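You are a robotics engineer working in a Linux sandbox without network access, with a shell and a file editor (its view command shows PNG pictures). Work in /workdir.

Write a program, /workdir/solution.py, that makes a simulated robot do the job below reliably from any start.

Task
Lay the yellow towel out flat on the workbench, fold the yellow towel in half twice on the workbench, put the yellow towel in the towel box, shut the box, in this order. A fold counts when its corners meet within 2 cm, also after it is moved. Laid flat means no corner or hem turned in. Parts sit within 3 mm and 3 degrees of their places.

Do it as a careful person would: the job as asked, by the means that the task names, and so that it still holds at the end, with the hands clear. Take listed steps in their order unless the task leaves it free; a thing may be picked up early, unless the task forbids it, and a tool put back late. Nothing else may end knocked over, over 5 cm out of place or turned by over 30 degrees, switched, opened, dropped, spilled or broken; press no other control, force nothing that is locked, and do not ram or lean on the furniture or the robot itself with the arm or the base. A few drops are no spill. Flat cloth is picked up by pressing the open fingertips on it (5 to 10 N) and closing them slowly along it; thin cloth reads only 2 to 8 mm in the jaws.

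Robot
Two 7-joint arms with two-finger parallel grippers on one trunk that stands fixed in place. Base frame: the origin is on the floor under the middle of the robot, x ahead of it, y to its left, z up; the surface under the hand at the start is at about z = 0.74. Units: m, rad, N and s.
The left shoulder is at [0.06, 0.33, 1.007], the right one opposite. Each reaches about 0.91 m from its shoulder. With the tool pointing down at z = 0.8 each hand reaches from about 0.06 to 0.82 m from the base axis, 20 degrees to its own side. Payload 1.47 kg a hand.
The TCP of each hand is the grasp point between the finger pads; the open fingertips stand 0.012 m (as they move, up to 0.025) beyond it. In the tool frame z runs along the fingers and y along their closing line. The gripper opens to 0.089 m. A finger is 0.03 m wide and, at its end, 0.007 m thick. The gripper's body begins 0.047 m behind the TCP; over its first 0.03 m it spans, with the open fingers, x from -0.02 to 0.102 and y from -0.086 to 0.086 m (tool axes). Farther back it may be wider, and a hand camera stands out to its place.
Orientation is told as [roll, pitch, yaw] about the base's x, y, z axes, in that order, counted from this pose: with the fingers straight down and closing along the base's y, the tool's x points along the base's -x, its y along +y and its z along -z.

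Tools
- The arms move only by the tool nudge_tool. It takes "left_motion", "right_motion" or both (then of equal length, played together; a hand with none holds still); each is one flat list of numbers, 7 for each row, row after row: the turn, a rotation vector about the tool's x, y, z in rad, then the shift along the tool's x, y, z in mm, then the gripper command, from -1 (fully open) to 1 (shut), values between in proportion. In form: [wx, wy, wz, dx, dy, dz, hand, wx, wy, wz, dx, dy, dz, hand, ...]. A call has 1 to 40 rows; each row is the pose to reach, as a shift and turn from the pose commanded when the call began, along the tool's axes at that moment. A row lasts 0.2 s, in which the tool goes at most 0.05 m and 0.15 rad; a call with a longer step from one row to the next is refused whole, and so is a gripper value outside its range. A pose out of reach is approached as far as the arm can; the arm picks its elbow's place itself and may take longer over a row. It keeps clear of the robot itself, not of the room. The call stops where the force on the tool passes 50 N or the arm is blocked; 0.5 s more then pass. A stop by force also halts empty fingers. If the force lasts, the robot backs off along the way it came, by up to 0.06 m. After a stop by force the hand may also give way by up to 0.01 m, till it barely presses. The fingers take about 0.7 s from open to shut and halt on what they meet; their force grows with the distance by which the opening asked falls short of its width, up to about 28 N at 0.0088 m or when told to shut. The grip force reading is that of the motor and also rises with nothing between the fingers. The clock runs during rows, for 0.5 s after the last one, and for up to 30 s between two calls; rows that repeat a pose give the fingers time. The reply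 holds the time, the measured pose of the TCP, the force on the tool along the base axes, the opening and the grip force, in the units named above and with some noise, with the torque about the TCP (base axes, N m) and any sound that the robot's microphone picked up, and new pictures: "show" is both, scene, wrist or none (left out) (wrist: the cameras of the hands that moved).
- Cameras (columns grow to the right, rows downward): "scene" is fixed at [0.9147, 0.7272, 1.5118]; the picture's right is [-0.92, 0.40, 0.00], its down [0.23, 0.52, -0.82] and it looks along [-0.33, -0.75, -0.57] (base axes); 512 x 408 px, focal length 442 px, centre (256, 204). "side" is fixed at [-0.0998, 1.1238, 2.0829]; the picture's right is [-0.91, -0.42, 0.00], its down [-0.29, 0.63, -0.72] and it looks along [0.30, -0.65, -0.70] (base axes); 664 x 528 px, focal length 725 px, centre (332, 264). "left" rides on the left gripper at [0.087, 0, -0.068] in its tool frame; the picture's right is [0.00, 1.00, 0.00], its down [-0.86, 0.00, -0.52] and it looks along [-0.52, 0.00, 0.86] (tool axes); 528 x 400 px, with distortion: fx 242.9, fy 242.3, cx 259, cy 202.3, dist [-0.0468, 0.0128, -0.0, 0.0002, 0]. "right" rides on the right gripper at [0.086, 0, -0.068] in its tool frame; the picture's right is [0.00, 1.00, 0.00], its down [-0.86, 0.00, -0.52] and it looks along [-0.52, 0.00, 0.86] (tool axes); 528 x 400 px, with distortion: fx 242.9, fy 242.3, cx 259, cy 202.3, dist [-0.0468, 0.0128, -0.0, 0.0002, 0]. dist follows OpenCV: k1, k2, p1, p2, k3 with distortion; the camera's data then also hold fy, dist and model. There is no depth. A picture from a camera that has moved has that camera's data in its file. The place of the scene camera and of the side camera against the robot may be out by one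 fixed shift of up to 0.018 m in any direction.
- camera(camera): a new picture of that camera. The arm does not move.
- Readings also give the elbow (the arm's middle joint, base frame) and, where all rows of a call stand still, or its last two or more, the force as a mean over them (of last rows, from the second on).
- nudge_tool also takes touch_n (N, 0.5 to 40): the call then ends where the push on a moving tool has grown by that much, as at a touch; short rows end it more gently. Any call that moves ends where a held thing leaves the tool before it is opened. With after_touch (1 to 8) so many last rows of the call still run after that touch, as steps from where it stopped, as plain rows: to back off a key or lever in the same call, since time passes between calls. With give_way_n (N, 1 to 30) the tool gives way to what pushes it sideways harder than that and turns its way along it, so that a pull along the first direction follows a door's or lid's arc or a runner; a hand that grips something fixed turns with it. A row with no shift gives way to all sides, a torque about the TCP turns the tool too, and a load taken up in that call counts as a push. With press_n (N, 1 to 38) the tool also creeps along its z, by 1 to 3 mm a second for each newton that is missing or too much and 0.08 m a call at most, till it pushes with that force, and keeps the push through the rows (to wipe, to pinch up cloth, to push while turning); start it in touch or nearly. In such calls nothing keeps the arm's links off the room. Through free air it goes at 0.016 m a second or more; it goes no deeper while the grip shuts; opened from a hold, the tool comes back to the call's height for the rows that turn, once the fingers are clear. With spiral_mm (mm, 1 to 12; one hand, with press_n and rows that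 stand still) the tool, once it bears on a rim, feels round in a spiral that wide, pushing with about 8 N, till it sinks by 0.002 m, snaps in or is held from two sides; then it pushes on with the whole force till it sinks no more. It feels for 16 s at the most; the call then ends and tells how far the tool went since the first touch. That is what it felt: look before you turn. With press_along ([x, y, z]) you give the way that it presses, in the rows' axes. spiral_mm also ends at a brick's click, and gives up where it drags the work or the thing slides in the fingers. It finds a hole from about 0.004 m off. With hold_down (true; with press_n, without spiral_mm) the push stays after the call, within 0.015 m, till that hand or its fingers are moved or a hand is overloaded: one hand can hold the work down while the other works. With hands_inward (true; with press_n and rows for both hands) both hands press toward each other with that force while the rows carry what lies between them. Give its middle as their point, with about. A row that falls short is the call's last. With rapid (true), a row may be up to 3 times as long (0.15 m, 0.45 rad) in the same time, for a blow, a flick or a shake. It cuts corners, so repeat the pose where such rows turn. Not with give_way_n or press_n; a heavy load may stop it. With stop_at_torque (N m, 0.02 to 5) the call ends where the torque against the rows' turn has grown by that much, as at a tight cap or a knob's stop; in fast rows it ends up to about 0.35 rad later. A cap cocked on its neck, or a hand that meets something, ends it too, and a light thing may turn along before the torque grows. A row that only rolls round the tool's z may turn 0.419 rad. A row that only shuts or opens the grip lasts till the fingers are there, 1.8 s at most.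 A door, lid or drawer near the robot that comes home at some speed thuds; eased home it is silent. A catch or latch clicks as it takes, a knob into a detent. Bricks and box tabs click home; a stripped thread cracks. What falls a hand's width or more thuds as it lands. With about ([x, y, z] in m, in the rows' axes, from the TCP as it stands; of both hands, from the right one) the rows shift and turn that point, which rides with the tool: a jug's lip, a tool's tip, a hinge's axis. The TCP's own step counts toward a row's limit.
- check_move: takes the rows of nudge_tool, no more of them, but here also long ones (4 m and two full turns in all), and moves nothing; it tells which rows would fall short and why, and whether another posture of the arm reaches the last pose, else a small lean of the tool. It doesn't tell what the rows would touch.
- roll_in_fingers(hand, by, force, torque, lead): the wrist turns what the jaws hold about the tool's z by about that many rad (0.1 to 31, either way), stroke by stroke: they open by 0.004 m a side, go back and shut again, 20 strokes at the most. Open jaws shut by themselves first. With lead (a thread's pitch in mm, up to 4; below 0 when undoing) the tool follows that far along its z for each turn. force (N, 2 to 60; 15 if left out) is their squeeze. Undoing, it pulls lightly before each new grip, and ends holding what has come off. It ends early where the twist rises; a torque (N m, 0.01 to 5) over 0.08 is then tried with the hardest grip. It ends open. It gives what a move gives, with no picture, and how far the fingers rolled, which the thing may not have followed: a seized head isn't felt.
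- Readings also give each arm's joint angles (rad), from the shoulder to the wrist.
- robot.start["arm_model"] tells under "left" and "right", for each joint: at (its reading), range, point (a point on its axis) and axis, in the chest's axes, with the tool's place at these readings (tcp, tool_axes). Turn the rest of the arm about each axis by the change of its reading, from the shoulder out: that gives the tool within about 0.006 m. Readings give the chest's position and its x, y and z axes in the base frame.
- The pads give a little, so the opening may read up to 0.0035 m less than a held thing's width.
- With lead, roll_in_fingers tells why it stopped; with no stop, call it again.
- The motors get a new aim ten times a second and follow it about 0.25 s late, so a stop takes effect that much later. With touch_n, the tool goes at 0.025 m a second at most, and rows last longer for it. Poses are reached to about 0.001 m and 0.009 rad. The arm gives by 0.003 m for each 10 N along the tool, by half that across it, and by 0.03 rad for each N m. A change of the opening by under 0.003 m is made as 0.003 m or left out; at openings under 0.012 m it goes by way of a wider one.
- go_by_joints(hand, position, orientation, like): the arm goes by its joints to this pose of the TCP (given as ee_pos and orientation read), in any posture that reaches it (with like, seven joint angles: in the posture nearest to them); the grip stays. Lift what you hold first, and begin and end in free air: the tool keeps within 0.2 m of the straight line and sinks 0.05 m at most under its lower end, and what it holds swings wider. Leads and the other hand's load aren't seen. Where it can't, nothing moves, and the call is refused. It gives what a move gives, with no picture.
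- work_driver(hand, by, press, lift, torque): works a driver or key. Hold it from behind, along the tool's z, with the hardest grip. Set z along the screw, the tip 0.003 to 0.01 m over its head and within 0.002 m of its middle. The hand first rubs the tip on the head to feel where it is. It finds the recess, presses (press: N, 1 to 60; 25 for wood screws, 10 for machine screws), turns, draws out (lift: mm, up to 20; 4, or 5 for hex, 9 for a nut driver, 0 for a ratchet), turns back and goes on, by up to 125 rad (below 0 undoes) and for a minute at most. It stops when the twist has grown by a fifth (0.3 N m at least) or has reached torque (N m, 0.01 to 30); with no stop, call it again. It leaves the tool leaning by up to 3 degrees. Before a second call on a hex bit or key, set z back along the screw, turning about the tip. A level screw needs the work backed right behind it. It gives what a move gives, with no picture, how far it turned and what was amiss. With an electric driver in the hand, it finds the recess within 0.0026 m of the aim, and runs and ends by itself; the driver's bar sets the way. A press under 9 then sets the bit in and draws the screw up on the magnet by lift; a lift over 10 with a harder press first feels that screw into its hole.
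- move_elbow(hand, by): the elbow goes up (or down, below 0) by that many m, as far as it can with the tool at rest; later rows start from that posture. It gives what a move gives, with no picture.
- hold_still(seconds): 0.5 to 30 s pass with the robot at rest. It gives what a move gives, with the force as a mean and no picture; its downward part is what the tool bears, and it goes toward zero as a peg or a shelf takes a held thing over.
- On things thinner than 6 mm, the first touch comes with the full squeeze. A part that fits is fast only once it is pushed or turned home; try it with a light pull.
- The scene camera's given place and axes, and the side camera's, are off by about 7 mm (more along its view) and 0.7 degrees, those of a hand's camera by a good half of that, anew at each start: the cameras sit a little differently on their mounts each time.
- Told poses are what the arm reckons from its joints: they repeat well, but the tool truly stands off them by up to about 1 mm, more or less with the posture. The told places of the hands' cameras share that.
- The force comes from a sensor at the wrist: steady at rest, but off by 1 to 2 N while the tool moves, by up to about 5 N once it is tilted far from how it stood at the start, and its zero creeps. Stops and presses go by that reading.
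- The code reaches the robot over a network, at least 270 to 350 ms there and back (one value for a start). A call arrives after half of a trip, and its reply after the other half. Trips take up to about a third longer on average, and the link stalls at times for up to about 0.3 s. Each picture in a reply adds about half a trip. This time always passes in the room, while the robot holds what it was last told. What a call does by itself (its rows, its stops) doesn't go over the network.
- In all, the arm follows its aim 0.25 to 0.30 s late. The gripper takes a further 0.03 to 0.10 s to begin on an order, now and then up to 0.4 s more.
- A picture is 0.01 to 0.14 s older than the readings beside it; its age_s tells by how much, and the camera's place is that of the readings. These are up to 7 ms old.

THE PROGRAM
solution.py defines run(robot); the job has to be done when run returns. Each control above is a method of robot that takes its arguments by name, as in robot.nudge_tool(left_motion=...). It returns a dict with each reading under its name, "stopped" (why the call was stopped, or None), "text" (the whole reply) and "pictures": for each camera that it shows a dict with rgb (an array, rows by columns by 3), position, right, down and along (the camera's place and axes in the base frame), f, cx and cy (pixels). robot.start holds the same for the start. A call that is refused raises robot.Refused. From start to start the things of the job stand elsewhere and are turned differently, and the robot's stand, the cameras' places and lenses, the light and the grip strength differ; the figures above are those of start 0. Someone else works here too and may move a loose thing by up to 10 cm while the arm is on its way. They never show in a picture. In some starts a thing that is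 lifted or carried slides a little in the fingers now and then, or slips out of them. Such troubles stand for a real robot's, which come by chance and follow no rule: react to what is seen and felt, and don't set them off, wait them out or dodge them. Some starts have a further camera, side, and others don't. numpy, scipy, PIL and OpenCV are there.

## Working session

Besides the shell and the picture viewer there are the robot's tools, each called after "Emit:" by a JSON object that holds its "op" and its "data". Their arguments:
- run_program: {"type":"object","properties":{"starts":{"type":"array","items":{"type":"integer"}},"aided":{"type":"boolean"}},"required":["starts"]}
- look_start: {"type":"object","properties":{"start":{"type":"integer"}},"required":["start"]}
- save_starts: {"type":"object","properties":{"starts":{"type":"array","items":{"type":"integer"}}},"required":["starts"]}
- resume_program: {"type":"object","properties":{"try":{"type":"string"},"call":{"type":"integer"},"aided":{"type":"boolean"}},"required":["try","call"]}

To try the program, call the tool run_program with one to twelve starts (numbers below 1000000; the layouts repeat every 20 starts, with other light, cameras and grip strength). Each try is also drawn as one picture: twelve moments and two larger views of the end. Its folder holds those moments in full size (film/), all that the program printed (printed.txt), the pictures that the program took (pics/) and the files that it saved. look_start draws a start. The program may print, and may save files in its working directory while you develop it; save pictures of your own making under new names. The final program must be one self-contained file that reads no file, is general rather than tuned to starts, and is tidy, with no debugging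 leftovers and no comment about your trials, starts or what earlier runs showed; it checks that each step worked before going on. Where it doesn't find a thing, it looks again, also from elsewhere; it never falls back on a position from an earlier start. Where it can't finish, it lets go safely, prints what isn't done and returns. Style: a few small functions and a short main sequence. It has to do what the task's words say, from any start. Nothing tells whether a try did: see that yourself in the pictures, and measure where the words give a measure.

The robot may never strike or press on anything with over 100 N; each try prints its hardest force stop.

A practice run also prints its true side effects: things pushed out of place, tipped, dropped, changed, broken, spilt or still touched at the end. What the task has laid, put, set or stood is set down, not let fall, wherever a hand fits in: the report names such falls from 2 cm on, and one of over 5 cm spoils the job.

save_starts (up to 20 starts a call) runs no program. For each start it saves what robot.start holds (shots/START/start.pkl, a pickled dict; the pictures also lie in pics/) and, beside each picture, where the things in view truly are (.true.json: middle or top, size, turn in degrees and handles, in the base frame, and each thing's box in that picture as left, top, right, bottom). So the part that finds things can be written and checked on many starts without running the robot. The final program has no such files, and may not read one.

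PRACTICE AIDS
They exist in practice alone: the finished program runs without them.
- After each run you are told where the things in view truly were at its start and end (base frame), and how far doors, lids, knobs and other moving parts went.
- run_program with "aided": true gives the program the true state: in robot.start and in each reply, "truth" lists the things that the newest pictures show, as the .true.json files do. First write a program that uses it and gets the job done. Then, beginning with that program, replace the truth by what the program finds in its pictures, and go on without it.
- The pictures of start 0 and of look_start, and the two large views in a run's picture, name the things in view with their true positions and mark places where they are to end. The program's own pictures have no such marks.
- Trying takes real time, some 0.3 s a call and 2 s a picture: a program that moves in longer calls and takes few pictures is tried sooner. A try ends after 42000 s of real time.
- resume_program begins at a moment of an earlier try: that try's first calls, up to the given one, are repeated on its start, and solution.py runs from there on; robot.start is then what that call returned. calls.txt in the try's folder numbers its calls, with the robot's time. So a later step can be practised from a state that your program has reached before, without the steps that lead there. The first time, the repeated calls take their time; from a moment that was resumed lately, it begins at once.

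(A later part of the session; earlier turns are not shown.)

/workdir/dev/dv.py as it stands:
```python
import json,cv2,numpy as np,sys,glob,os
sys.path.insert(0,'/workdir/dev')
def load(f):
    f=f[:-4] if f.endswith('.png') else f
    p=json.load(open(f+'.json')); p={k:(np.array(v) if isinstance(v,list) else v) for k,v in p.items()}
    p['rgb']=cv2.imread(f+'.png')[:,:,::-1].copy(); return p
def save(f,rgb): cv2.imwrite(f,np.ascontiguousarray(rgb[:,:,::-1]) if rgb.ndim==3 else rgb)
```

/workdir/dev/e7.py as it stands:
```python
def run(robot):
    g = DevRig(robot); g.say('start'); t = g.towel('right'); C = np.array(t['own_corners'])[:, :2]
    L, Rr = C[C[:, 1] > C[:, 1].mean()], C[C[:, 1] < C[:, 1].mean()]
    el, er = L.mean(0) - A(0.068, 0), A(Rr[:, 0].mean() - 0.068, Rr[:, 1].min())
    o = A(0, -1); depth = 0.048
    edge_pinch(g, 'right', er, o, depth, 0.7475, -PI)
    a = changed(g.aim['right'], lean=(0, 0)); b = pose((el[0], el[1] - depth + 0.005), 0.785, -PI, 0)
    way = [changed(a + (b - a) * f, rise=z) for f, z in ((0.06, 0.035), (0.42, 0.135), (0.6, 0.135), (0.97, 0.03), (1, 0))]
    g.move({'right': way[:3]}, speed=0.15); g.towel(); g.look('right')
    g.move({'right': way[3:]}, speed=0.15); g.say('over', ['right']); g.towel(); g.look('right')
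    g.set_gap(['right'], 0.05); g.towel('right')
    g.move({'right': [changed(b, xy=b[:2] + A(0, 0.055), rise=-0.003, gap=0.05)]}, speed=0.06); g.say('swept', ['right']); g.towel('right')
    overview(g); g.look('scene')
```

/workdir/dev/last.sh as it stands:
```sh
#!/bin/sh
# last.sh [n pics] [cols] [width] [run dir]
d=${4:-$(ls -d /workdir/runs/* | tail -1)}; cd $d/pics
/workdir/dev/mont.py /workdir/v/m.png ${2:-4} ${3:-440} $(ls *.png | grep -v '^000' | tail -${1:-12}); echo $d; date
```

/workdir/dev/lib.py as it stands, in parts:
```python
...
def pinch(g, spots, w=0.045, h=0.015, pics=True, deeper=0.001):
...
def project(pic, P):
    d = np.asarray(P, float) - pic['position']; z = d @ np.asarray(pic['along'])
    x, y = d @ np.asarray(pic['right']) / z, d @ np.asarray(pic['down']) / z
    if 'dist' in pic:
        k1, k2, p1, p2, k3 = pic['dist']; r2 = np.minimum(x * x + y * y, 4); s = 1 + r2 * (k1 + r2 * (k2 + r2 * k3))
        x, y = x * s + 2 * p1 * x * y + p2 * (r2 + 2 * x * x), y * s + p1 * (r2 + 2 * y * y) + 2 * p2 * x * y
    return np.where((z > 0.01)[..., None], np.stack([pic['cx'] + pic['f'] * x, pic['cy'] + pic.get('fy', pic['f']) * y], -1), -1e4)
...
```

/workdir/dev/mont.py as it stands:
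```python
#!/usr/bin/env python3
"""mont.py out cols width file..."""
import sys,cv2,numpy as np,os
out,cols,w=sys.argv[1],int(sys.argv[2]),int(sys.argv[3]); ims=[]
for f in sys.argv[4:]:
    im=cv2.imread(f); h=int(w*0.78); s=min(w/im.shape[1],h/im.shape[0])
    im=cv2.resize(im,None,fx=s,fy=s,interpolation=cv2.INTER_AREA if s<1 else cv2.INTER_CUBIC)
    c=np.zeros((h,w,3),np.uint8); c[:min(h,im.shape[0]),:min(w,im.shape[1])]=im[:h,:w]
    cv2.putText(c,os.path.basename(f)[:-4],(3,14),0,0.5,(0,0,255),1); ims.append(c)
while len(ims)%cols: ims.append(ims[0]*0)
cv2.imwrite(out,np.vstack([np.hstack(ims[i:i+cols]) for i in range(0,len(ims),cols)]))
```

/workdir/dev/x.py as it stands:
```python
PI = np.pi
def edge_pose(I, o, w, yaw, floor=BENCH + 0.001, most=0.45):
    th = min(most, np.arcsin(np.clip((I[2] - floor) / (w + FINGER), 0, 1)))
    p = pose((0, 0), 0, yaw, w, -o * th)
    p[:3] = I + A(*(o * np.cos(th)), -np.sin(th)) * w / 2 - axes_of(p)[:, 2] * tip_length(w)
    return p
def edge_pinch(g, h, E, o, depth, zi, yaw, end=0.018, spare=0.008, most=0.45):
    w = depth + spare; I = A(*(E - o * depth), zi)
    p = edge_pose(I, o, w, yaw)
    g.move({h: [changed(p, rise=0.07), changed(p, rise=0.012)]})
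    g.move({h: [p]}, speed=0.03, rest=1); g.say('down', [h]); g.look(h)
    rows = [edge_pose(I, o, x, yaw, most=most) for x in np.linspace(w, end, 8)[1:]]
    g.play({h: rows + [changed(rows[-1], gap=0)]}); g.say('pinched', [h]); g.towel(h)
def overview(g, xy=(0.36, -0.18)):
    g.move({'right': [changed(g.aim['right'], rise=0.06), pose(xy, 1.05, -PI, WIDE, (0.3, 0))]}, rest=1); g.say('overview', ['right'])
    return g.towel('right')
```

Emit:
{"op": "resume_program", "data": {"try": "009_start9", "call": 78, "aided": true}}

```text
start 9: the program crashed; ended at 167 s after 15 calls; force stops 0; side effects: blot towel is still touched; picture: runs/010_start9/film.png
truly, at the start (base frame, m): yellow towel middle [0.571, 0.186, 0.762], its own corners [[0.602, 0.134, 0.76], [0.67, 0.261, 0.796], [0.468, 0.267, 0.776], [0.481, 0.088, 0.747]], 33% lying open; workbench top [0.597, -0.195, 0.74], turned -90.0 degrees; towel box top [0.417, -0.535, 0.745], turned -90.0 degrees; towel box lid middle [0.344, 0.198, 0.757], turned 0.0 degrees; drip tray middle [0.571, 0.183, 0.754], turned -86.0 degrees; towel box middle [0.417, -0.535, 0.767], turned -90.0 degrees
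truly, at the end (base frame, m): yellow towel middle [0.43, -0.065, 0.753], its own corners [[0.489, 0.051, 0.757], [0.489, 0.026, 0.766], [0.487, 0.026, 0.745], [0.496, 0.021, 0.746]], 28% lying open; workbench top [0.597, -0.195, 0.74], turned -90.0 degrees; towel box lid middle [0.344, 0.198, 0.757], turned 0.0 degrees; drip tray middle [0.571, 0.183, 0.754], turned -86.0 degrees
7, -0.18, 1.0797] F[0.4, -0.1, 0.1] w=0.0888 gf=0.0 j=[-2.6, -0.7, 2.5, 0.8, 0.4, 2.1, -3.1]
    towel [[0.507, -0.369, 0.747], [0.497, -0.358, 0.743], [0.487, 0.026, 0.747], [0.498, 0.02, 0.747]] top 0.758 open 0.52 d01,12,23,30,02,13 [15, 384, 13, 389, 396, 378]
[down] t=151.1 wall=10 
    r [0.4327, -0.3494, 0.7662] F[-0.4, 0.4, 1.6] w=0.0556 gf=0.6 j=[-2.2, -0.2, 2.1, 2.6, 0.6, 0.5, -0.6]
[pinched] t=155.1 wall=33 
    r [0.4339, -0.3338, 0.771] F[0.8, 1.4, 5.1] w=0.0092 gf=24.5 j=[-2.3, -0.2, 2.2, 2.5, 0.8, 0.7, -0.7]
    towel [[0.496, -0.365, 0.759], [0.489, -0.36, 0.743], [0.487, 0.026, 0.747], [0.497, 0.02, 0.747]] top 0.771 open 0.49 d01,12,23,30,02,13 [18, 386, 12, 385, 391, 380]
    towel [[0.498, -0.17, 0.904], [0.485, -0.174, 0.886], [0.487, 0.024, 0.747], [0.497, 0.019, 0.747]] top 0.913 open 0.29 d01,12,23,30,02,13 [23, 242, 11, 246, 250, 238]
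[over] t=161.8 wall=79 
    r [0.4261, -0.0179, 0.787] F[0.3, -0.2, 2.4] w=0.008 gf=22.5 j=[-1.8, -0.4, 2.5, 2.2, 0.4, 0.7, 0.4]
    towel [[0.499, -0.03, 0.772], [0.488, -0.04, 0.766], [0.487, 0.024, 0.747], [0.496, 0.019, 0.747]] top 0.785 open 0.26 d01,12,23,30,02,13 [16, 67, 10, 55, 61, 62]
    towel [[0.492, 0.025, 0.792], [0.485, 0.013, 0.784], [0.487, 0.024, 0.746], [0.496, 0.018, 0.747]] top 0.792 open 0.26 d01,12,23,30,02,13 [16, 40, 11, 46, 46, 39]
   !! 166.5 right hand out of reach, approached as far as the arm can: row 5 (row 5: the arm would meet the other arm; short by 0.006 m and 0.0 rad)
Traceback (most recent call last):
  File "solution.py", line 217, in run
    g.move({'right': [changed(b, xy=b[:2] + A(0, 0.055), rise=-0.003, gap=0.05)]}, speed=0.06); g.say('swept', ['right']); g.towel('right')
    ~~~~~~^^^^^^^^^^^^^^^^^^^^^^^^^^^^^^^^^^^^^^^^^^^^^^^^^^^^^^^^^^^^^^^^^^^^^^^^^^^^^^^^^^^^
  File "solution.py", line 152, in move
    return self.play({h: path[1:] + path[-1:] * rest for h, path in paths.items()}, **options)
           ~~~~~~~~~^^^^^^^^^^^^^^^^^^^^^^^^^^^^^^^^^^^^^^^^^^^^^^^^^^^^^^^^^^^^^^^^^^^^^^^^^^
  File "solution.py", line 177, in play
    try: return Rig.play(s, paths, **kw)
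                ~~~~~~~~^^^^^^^^^^^^^^^^
  File "solution.py", line 141, in play
    raise Trouble(stopped or "a pose is out of reach")
<run_path>.Trouble: a pose is out of reach
```

```bash
cd /workdir; dev/last.sh 10 4 440
```

```text
/workdir/runs/010_start9
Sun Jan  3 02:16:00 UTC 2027
```

View /workdir/v/m.png

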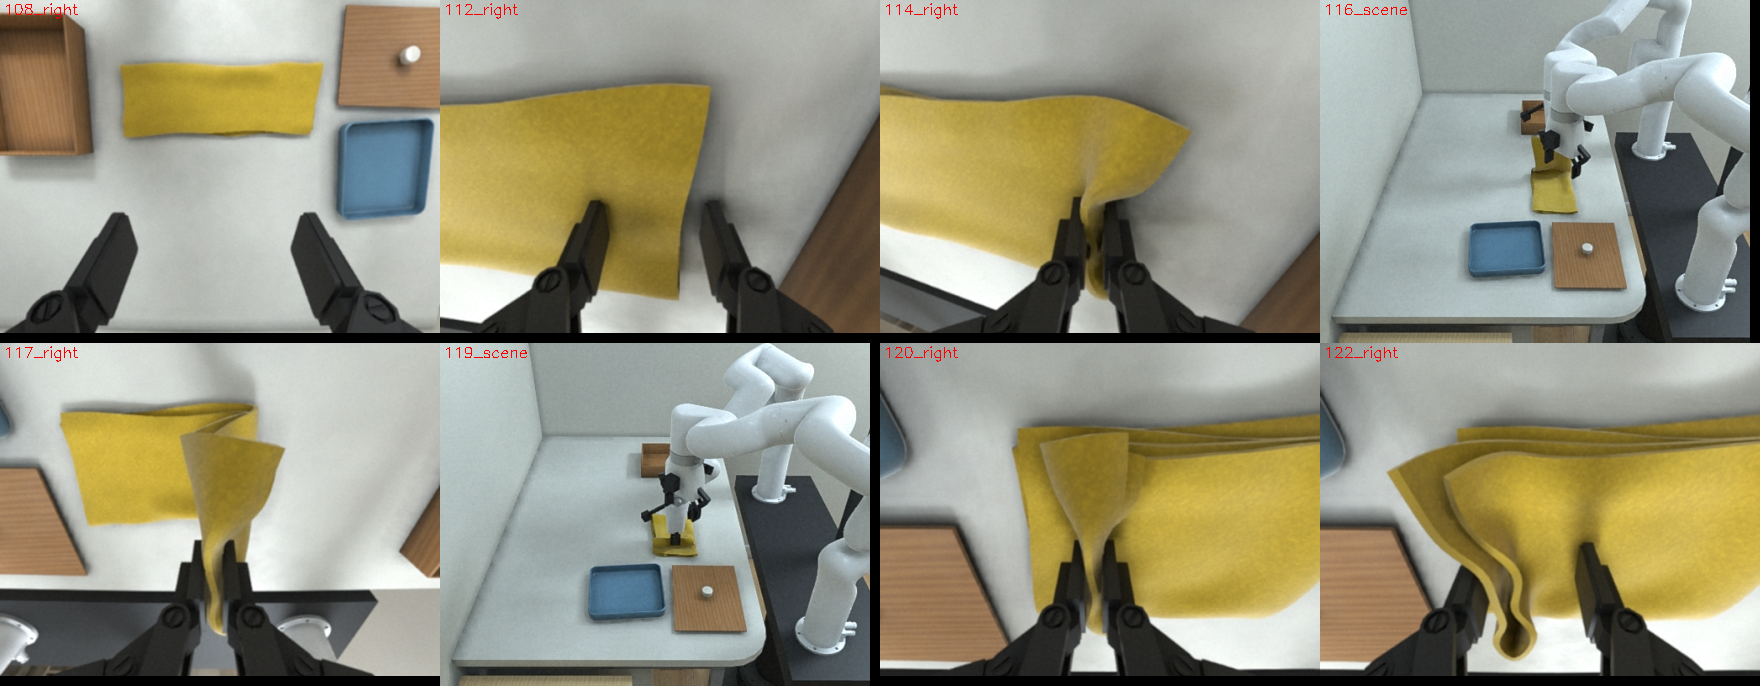

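```bash
cd /workdir
tail -3 runs/010_start9/calls.txt; cat > dev/col.py <<'E'
import sys,pickle; sys.path.insert(0,'/workdir/dev'); sys.path.insert(0,'/workdir/src')
from dv import *; from lib import project
for i in range(0,20):
    s=pickle.load(open(f'shots/{i}/start.pkl','rb'))
    th={t['name']:t for f in glob.glob(f'shots/{i}/pics/*.true.json') for t in json.load(open(f))['things']}
    for cam in ('left','right'):
        p=s['pictures'][cam]; im=p['rgb'].astype(float)
        b=np.array(th['workbench']['top']); w=im.reshape(-1,3); m=w.max(1); ok=(m-w.min(1)<0.25*m)&(m>90); white=np.median(w[ok],0)
        def at(P,r=4):
            u,v=project(p,P).astype(int)
            if not(r<u<528-r and r<v<400-r): return '    -    '
            c=np.median(im[v-r:v+r,u-r:u+r].reshape(-1,3),0)/white; return f'{c[0]/c[1]:.2f} {c[2]/c[1]:.2f} {c[1]:.2f}'
        bx=th['towel box']; bx=np.array(bx.get('top',bx.get('centre'))); bx[2]=0.745
        if i<7 or i==13: print(i,cam,white,'towel',at(th['yellow towel']['centre'],10),'| lid',at(np.array(th['towel box lid']['centre'])+[.05,0,-.005]),'| box',at(bx),'| cab',at([0.75,b[1]+0.8,0.72]))
E
python3 dev/col.py
```

```text
91 164.2 s nudge_tool
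92 164.5 s camera
93 166.5 s nudge_tool
0 left [154. 150. 139.] towel 1.17 0.41 0.75 | lid 1.35 0.71 0.57 | box     -     | cab 1.15 0.75 0.79
0 right [139. 145. 141.] towel 1.20 0.46 0.68 | lid 1.38 0.70 0.58 | box 1.39 0.66 0.49 | cab     -    
1 left [152. 149. 141.] towel 1.19 0.39 0.77 | lid 1.35 0.73 0.60 | box     -     | cab 1.16 0.76 0.83
1 right [148. 142. 127.] towel 1.21 0.37 0.69 | lid     -     | box     -     | cab     -    
2 left [150. 146. 140.] towel 1.15 0.43 0.86 | lid 1.30 0.76 0.65 | box     -     | cab 1.14 0.77 0.94
2 right [161. 154. 143.] towel 1.17 0.52 0.73 | lid 1.34 0.71 0.61 | box 1.38 0.65 0.58 | cab     -    
3 left [143. 139. 131.] towel 1.19 0.39 0.79 | lid 1.33 0.75 0.61 | box     -     | cab 1.15 0.76 0.83
3 right [184. 175. 164.] towel 1.18 0.47 0.74 | lid 1.34 0.71 0.61 | box 1.38 0.65 0.49 | cab     -    
4 left [198. 194. 181.] towel 1.18 0.38 0.80 | lid 1.32 0.74 0.60 | box     -     | cab 1.14 0.77 0.83
4 right [199. 201. 184.] towel 1.16 0.43 0.82 | lid 1.32 0.73 0.65 | box 1.38 0.67 0.58 | cab     -    
5 left [206. 203. 192.] towel 1.18 0.40 0.75 | lid 1.32 0.78 0.63 | box     -     | cab 1.15 0.77 0.82
5 right [150. 143. 134.] towel 1.18 0.44 0.71 | lid 1.39 0.67 0.55 | box 1.39 0.67 0.52 | cab     -    
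6 left [152. 154. 149.] towel 1.19 0.40 0.71 | lid 1.33 0.74 0.61 | box     -     | cab 1.14 0.77 0.87
6 right [126. 132. 133.] towel     -     | lid     -     | box 1.38 0.66 0.57 | cab     -    
13 left [158. 154. 143.] towel 1.19 0.40 0.79 | lid 1.33 0.74 0.60 | box     -     | cab 1.16 0.77 0.88
13 right [166. 158. 142.] towel 1.15 0.58 0.83 | lid 1.34 0.73 0.60 | box 1.38 0.66 0.56 | cab     -    
```

```bash
cd /workdir && ls -la . src dev runs && cat src/a_rig.py
```

```text
.:
total 52
drwxr-xr-x  9 agent agent 4096 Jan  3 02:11 .
drwxr-xr-x 22 root  root  4096 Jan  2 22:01 ..
drwxr-xr-x  2 agent agent 4096 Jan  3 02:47 dev
drwxr-xr-x  2 agent agent 4096 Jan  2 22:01 pics
drwxr-xr-x 11 agent agent 4096 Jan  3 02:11 runs
drwxr-xr-x 22 agent agent 4096 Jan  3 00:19 shots
-rw-r--r--  1 agent agent 9895 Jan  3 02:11 solution.py
drwxr-xr-x  2 agent agent 4096 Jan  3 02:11 src
drwxr-xr-x  3 agent agent 4096 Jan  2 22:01 start0
drwxr-xr-x  2 agent agent 4096 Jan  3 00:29 v

dev:
total 88
drwxr-xr-x 2 agent agent 4096 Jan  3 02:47 .
drwxr-xr-x 9 agent agent 4096 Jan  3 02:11 ..
-rw-r--r-- 1 agent agent 1071 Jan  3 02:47 col.py
-rw-r--r-- 1 agent agent 1371 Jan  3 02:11 dbg.py
-rw-r--r-- 1 agent agent  386 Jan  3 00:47 dv.py
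-rw-r--r-- 1 agent agent  688 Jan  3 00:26 e1.py
-rw-r--r-- 1 agent agent 1523 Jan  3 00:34 e2.py
-rw-r--r-- 1 agent agent 1114 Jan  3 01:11 e3.py
-rw-r--r-- 1 agent agent 1754 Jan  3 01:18 e4.py
-rw-r--r-- 1 agent agent 1715 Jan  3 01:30 e5.py
-rw-r--r-- 1 agent agent 1906 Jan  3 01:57 e6.py
-rw-r--r-- 1 agent agent  967 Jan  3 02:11 e7.py
-rwxr-xr-x 1 agent agent  226 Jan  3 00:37 last.sh
-rw-r--r-- 1 agent agent 7538 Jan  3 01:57 lib.py
-rwxr-xr-x 1 agent agent   68 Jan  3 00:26 mk.sh
-rwxr-xr-x 1 agent agent  176 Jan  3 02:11 mk2.sh
-rwxr-xr-x 1 agent agent  644 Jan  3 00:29 mont.py
-rw-r--r-- 1 agent agent  736 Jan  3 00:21 sheet.py
-rw-r--r-- 1 agent agent  375 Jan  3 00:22 truths.py
-rw-r--r-- 1 agent agent  962 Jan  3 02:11 x.py
-rw-r--r-- 1 agent agent 1066 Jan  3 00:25 zoom0.py

runs:
total 44
drwxr-xr-x 11 agent agent 4096 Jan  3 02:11 .
drwxr-xr-x  9 agent agent 4096 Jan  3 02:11 ..
drwxr-xr-x  4 agent agent 4096 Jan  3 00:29 002_start9
drwxr-xr-x  4 agent agent 4096 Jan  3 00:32 003_start9
drwxr-xr-x  4 agent agent 4096 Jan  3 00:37 004_start9
drwxr-xr-x  4 agent agent 4096 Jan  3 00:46 005_start9
drwxr-xr-x  4 agent agent 4096 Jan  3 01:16 006_start9
drwxr-xr-x  4 agent agent 4096 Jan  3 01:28 007_start9
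drwxr-xr-x  4 agent agent 4096 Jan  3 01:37 008_start9
drwxr-xr-x  4 agent agent 4096 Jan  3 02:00 009_start9
drwxr-xr-x  4 agent agent 4096 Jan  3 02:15 010_start9

src:
total 16
drwxr-xr-x 2 agent agent 4096 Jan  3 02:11 .
drwxr-xr-x 9 agent agent 4096 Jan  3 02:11 ..
-rw-r--r-- 1 agent agent 6595 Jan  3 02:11 a_rig.py
import cv2
import numpy as np
from scipy.optimize import least_squares
from scipy.spatial.transform import Rotation

# ---------------------------------------------------------------- the robot

HANDS = ("left", "right")
SIDE = {"left": 1.0, "right": -1.0}
SHOULDER = {h: np.array([0.06, 0.33 * SIDE[h], 1.007]) for h in HANDS}
FINGERS_DOWN = np.diag([-1.0, 1.0, -1.0])
UP = np.array([0.0, 0.0, 1.0])
WIDE = 0.089          # full opening of the jaws
FINGER = 0.007        # thickness of a fingertip
BENCH = 0.74


class Trouble(Exception):
    """A step did not go as planned."""


def vec(*values):
    return np.array(values, float)


def unit(v):
    return v / np.linalg.norm(v)


def heading(v):
    return np.arctan2(v[1], v[0])


def along(angle):
    return vec(np.cos(angle), np.sin(angle))


def wrapped(angle, period=2 * np.pi):
    return (angle + period / 2) % period - period / 2


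def tip_length(gap):
    """How far the fingertips stand beyond the TCP at this opening."""
    return 0.012 + 0.055 * (np.sqrt(1 - ((gap / 2 - 0.009) / 0.055) ** 2) - 0.764)


def pose(xy, z, yaw, gap, lean=(0.0, 0.0)):
    """A hand pose; lean is the level direction the fingers point in, times the angle."""
    return vec(xy[0], xy[1], z, yaw, lean[0], lean[1], gap)


def changed(old, xy=None, z=None, yaw=None, gap=None, lean=None, rise=0.0):
    return pose(old[:2] if xy is None else xy, (old[2] if z is None else z) + rise,
                old[3] if yaw is None else yaw, old[6] if gap is None else gap,
                old[4:6] if lean is None else lean)


def axes_of(p):
    turn = Rotation.from_rotvec([p[5], -p[4], 0]) * Rotation.from_rotvec([0, 0, p[3]])
    return turn.as_matrix() @ FINGERS_DOWN


def overreach(hand, p):
    """By how much the wrist would be too far from the shoulder."""
    z = axes_of(p)[:, 2]
    d = SHOULDER[hand] - p[:3] + 0.247 * z
    return np.hypot(d @ z, np.linalg.norm(d - (d @ z) * z) - 0.076) - 0.632


def within_reach(hand, p):
    """The pose, leaning away from the shoulder as far as its reach needs."""
    p, out = p.copy(), unit(p[:2] - SHOULDER[hand][:2])
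    for _ in range(120):
        if overreach(hand, p) <= 0:
            break
        p[4:6] += 0.01 * out
    return p


def wrist_yaw(hand, xy, closing, near=None):
    """The yaw that closes the jaws along a direction, well inside the wrist's range."""
    out = heading(np.asarray(xy[:2]) - SHOULDER[hand][:2])
    lowest = out + 0.45 * SIDE[hand]
    first = lowest + SIDE[hand] * (SIDE[hand] * (heading(closing) - np.pi / 2 - lowest) % np.pi)
    second = first + SIDE[hand] * np.pi
    if near is None or abs(second - out) > 2 * np.pi - 1.0:
        return first
    return min(first, second, key=lambda yaw: abs(yaw - near))


class Rig:
    """Moves the hands through way points given in the base frame."""

    def __init__(self, robot):
        self.robot, self.reply = robot, robot.start
        self.aim, self.sent = {}, {}
        for hand in HANDS:
            self.take_reading(hand, 0.0 if self.reply[hand + "_gripper_force"] > 2 else self.gap(hand))

    def gap(self, hand):
        return self.reply[hand + "_grip_width"]

    def force(self, hand):
        return np.array(self.reply[hand + "_ft_force"])

    def measured(self, hand):
        turn = Rotation.from_euler("xyz", self.reply[hand + "_orientation"])
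        return np.array(self.reply[hand + "_ee_pos"]), turn.as_matrix() @ FINGERS_DOWN

    def take_reading(self, hand, gap):
        position, axes = self.sent[hand] = self.measured(hand)
        level = axes[:2, 2]
        lean = level * np.arccos(-axes[2, 2]) / max(np.linalg.norm(level), 1e-9)
        x = Rotation.from_rotvec([-lean[1], lean[0], 0]).apply(axes[:, 0])
        near = self.aim[hand][3] if hand in self.aim else 2.2 * SIDE[hand]
        self.aim[hand] = pose(position, position[2], near + wrapped(heading(-x) - near), gap, lean)

    def rows(self, hand, poses):
        origin, axes = self.sent[hand]
        flat = []
        for p in poses:
            flat += [*Rotation.from_matrix(axes.T @ axes_of(p)).as_rotvec(),
                     *(1000 * axes.T @ (p[:3] - origin)), np.clip(1 - 2 * p[6] / WIDE, -1, 1)]
        return [float(v) for v in flat]

    def play(self, paths, **options):
        """Runs one row for each pose; tells whether a touch that was asked for ended it."""
        for start in range(0, len(next(iter(paths.values()))), 40):
            part = {h: path[start:start + 40] for h, path in paths.items()}
            real = {h: [within_reach(h, p) for p in path] for h, path in part.items()}
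            self.reply = self.robot.nudge_tool(**{h + "_motion": self.rows(h, real[h]) for h in part}, **options)
            stopped, short = self.reply["stopped"], "out of reach" in self.reply["text"]
            for hand in part:
                end = real[hand][-1]
                self.aim[hand], self.sent[hand] = part[hand][-1], (end[:3], axes_of(end))
                if stopped or short or np.linalg.norm(self.measured(hand)[0] - end[:3]) > 0.012:
                    self.take_reading(hand, end[6])
            if stopped and "as was asked" in stopped:
                return True
            if stopped or short:
                raise Trouble(stopped or "a pose is out of reach")
        return False

    def move(self, ways, speed=0.22, rest=0, **options):
        """Takes each hand through its list of poses; the hands pass their way points together."""
        paths = {h: [self.aim[h]] for h in ways}
        for k in range(max(map(len, ways.values()))):
            legs = {h: (paths[h][-1], way[min(k, len(way) - 1)]) for h, way in ways.items()}
            steps = max(self.steps(h, a, b, speed) for h, (a, b) in legs.items())
            for hand, (a, b) in legs.items():
                paths[hand] += list(np.linspace(a, b, steps + 1)[1:])
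        return self.play({h: path[1:] + path[-1:] * rest for h, path in paths.items()}, **options)

    @staticmethod
    def steps(hand, a, b, speed):
        steps = max(1, int(np.ceil(np.linalg.norm((b - a)[:3]) / (0.2 * speed))), int(np.ceil(abs(b[3] - a[3]) / 0.13)))
        while True:
            turns = Rotation.from_matrix([axes_of(within_reach(hand, p)) for p in np.linspace(a, b, steps + 1)])
            if (turns[:-1].inv() * turns[1:]).magnitude().max() < 0.135:
                return steps
            steps += 1 + steps // 8

    def set_gap(self, hands, gap):
        self.play({h: [changed(self.aim[h], gap=gap)] for h in hands})

    def look(self, camera):
        return self.robot.camera(camera=camera)["pictures"][camera]
```

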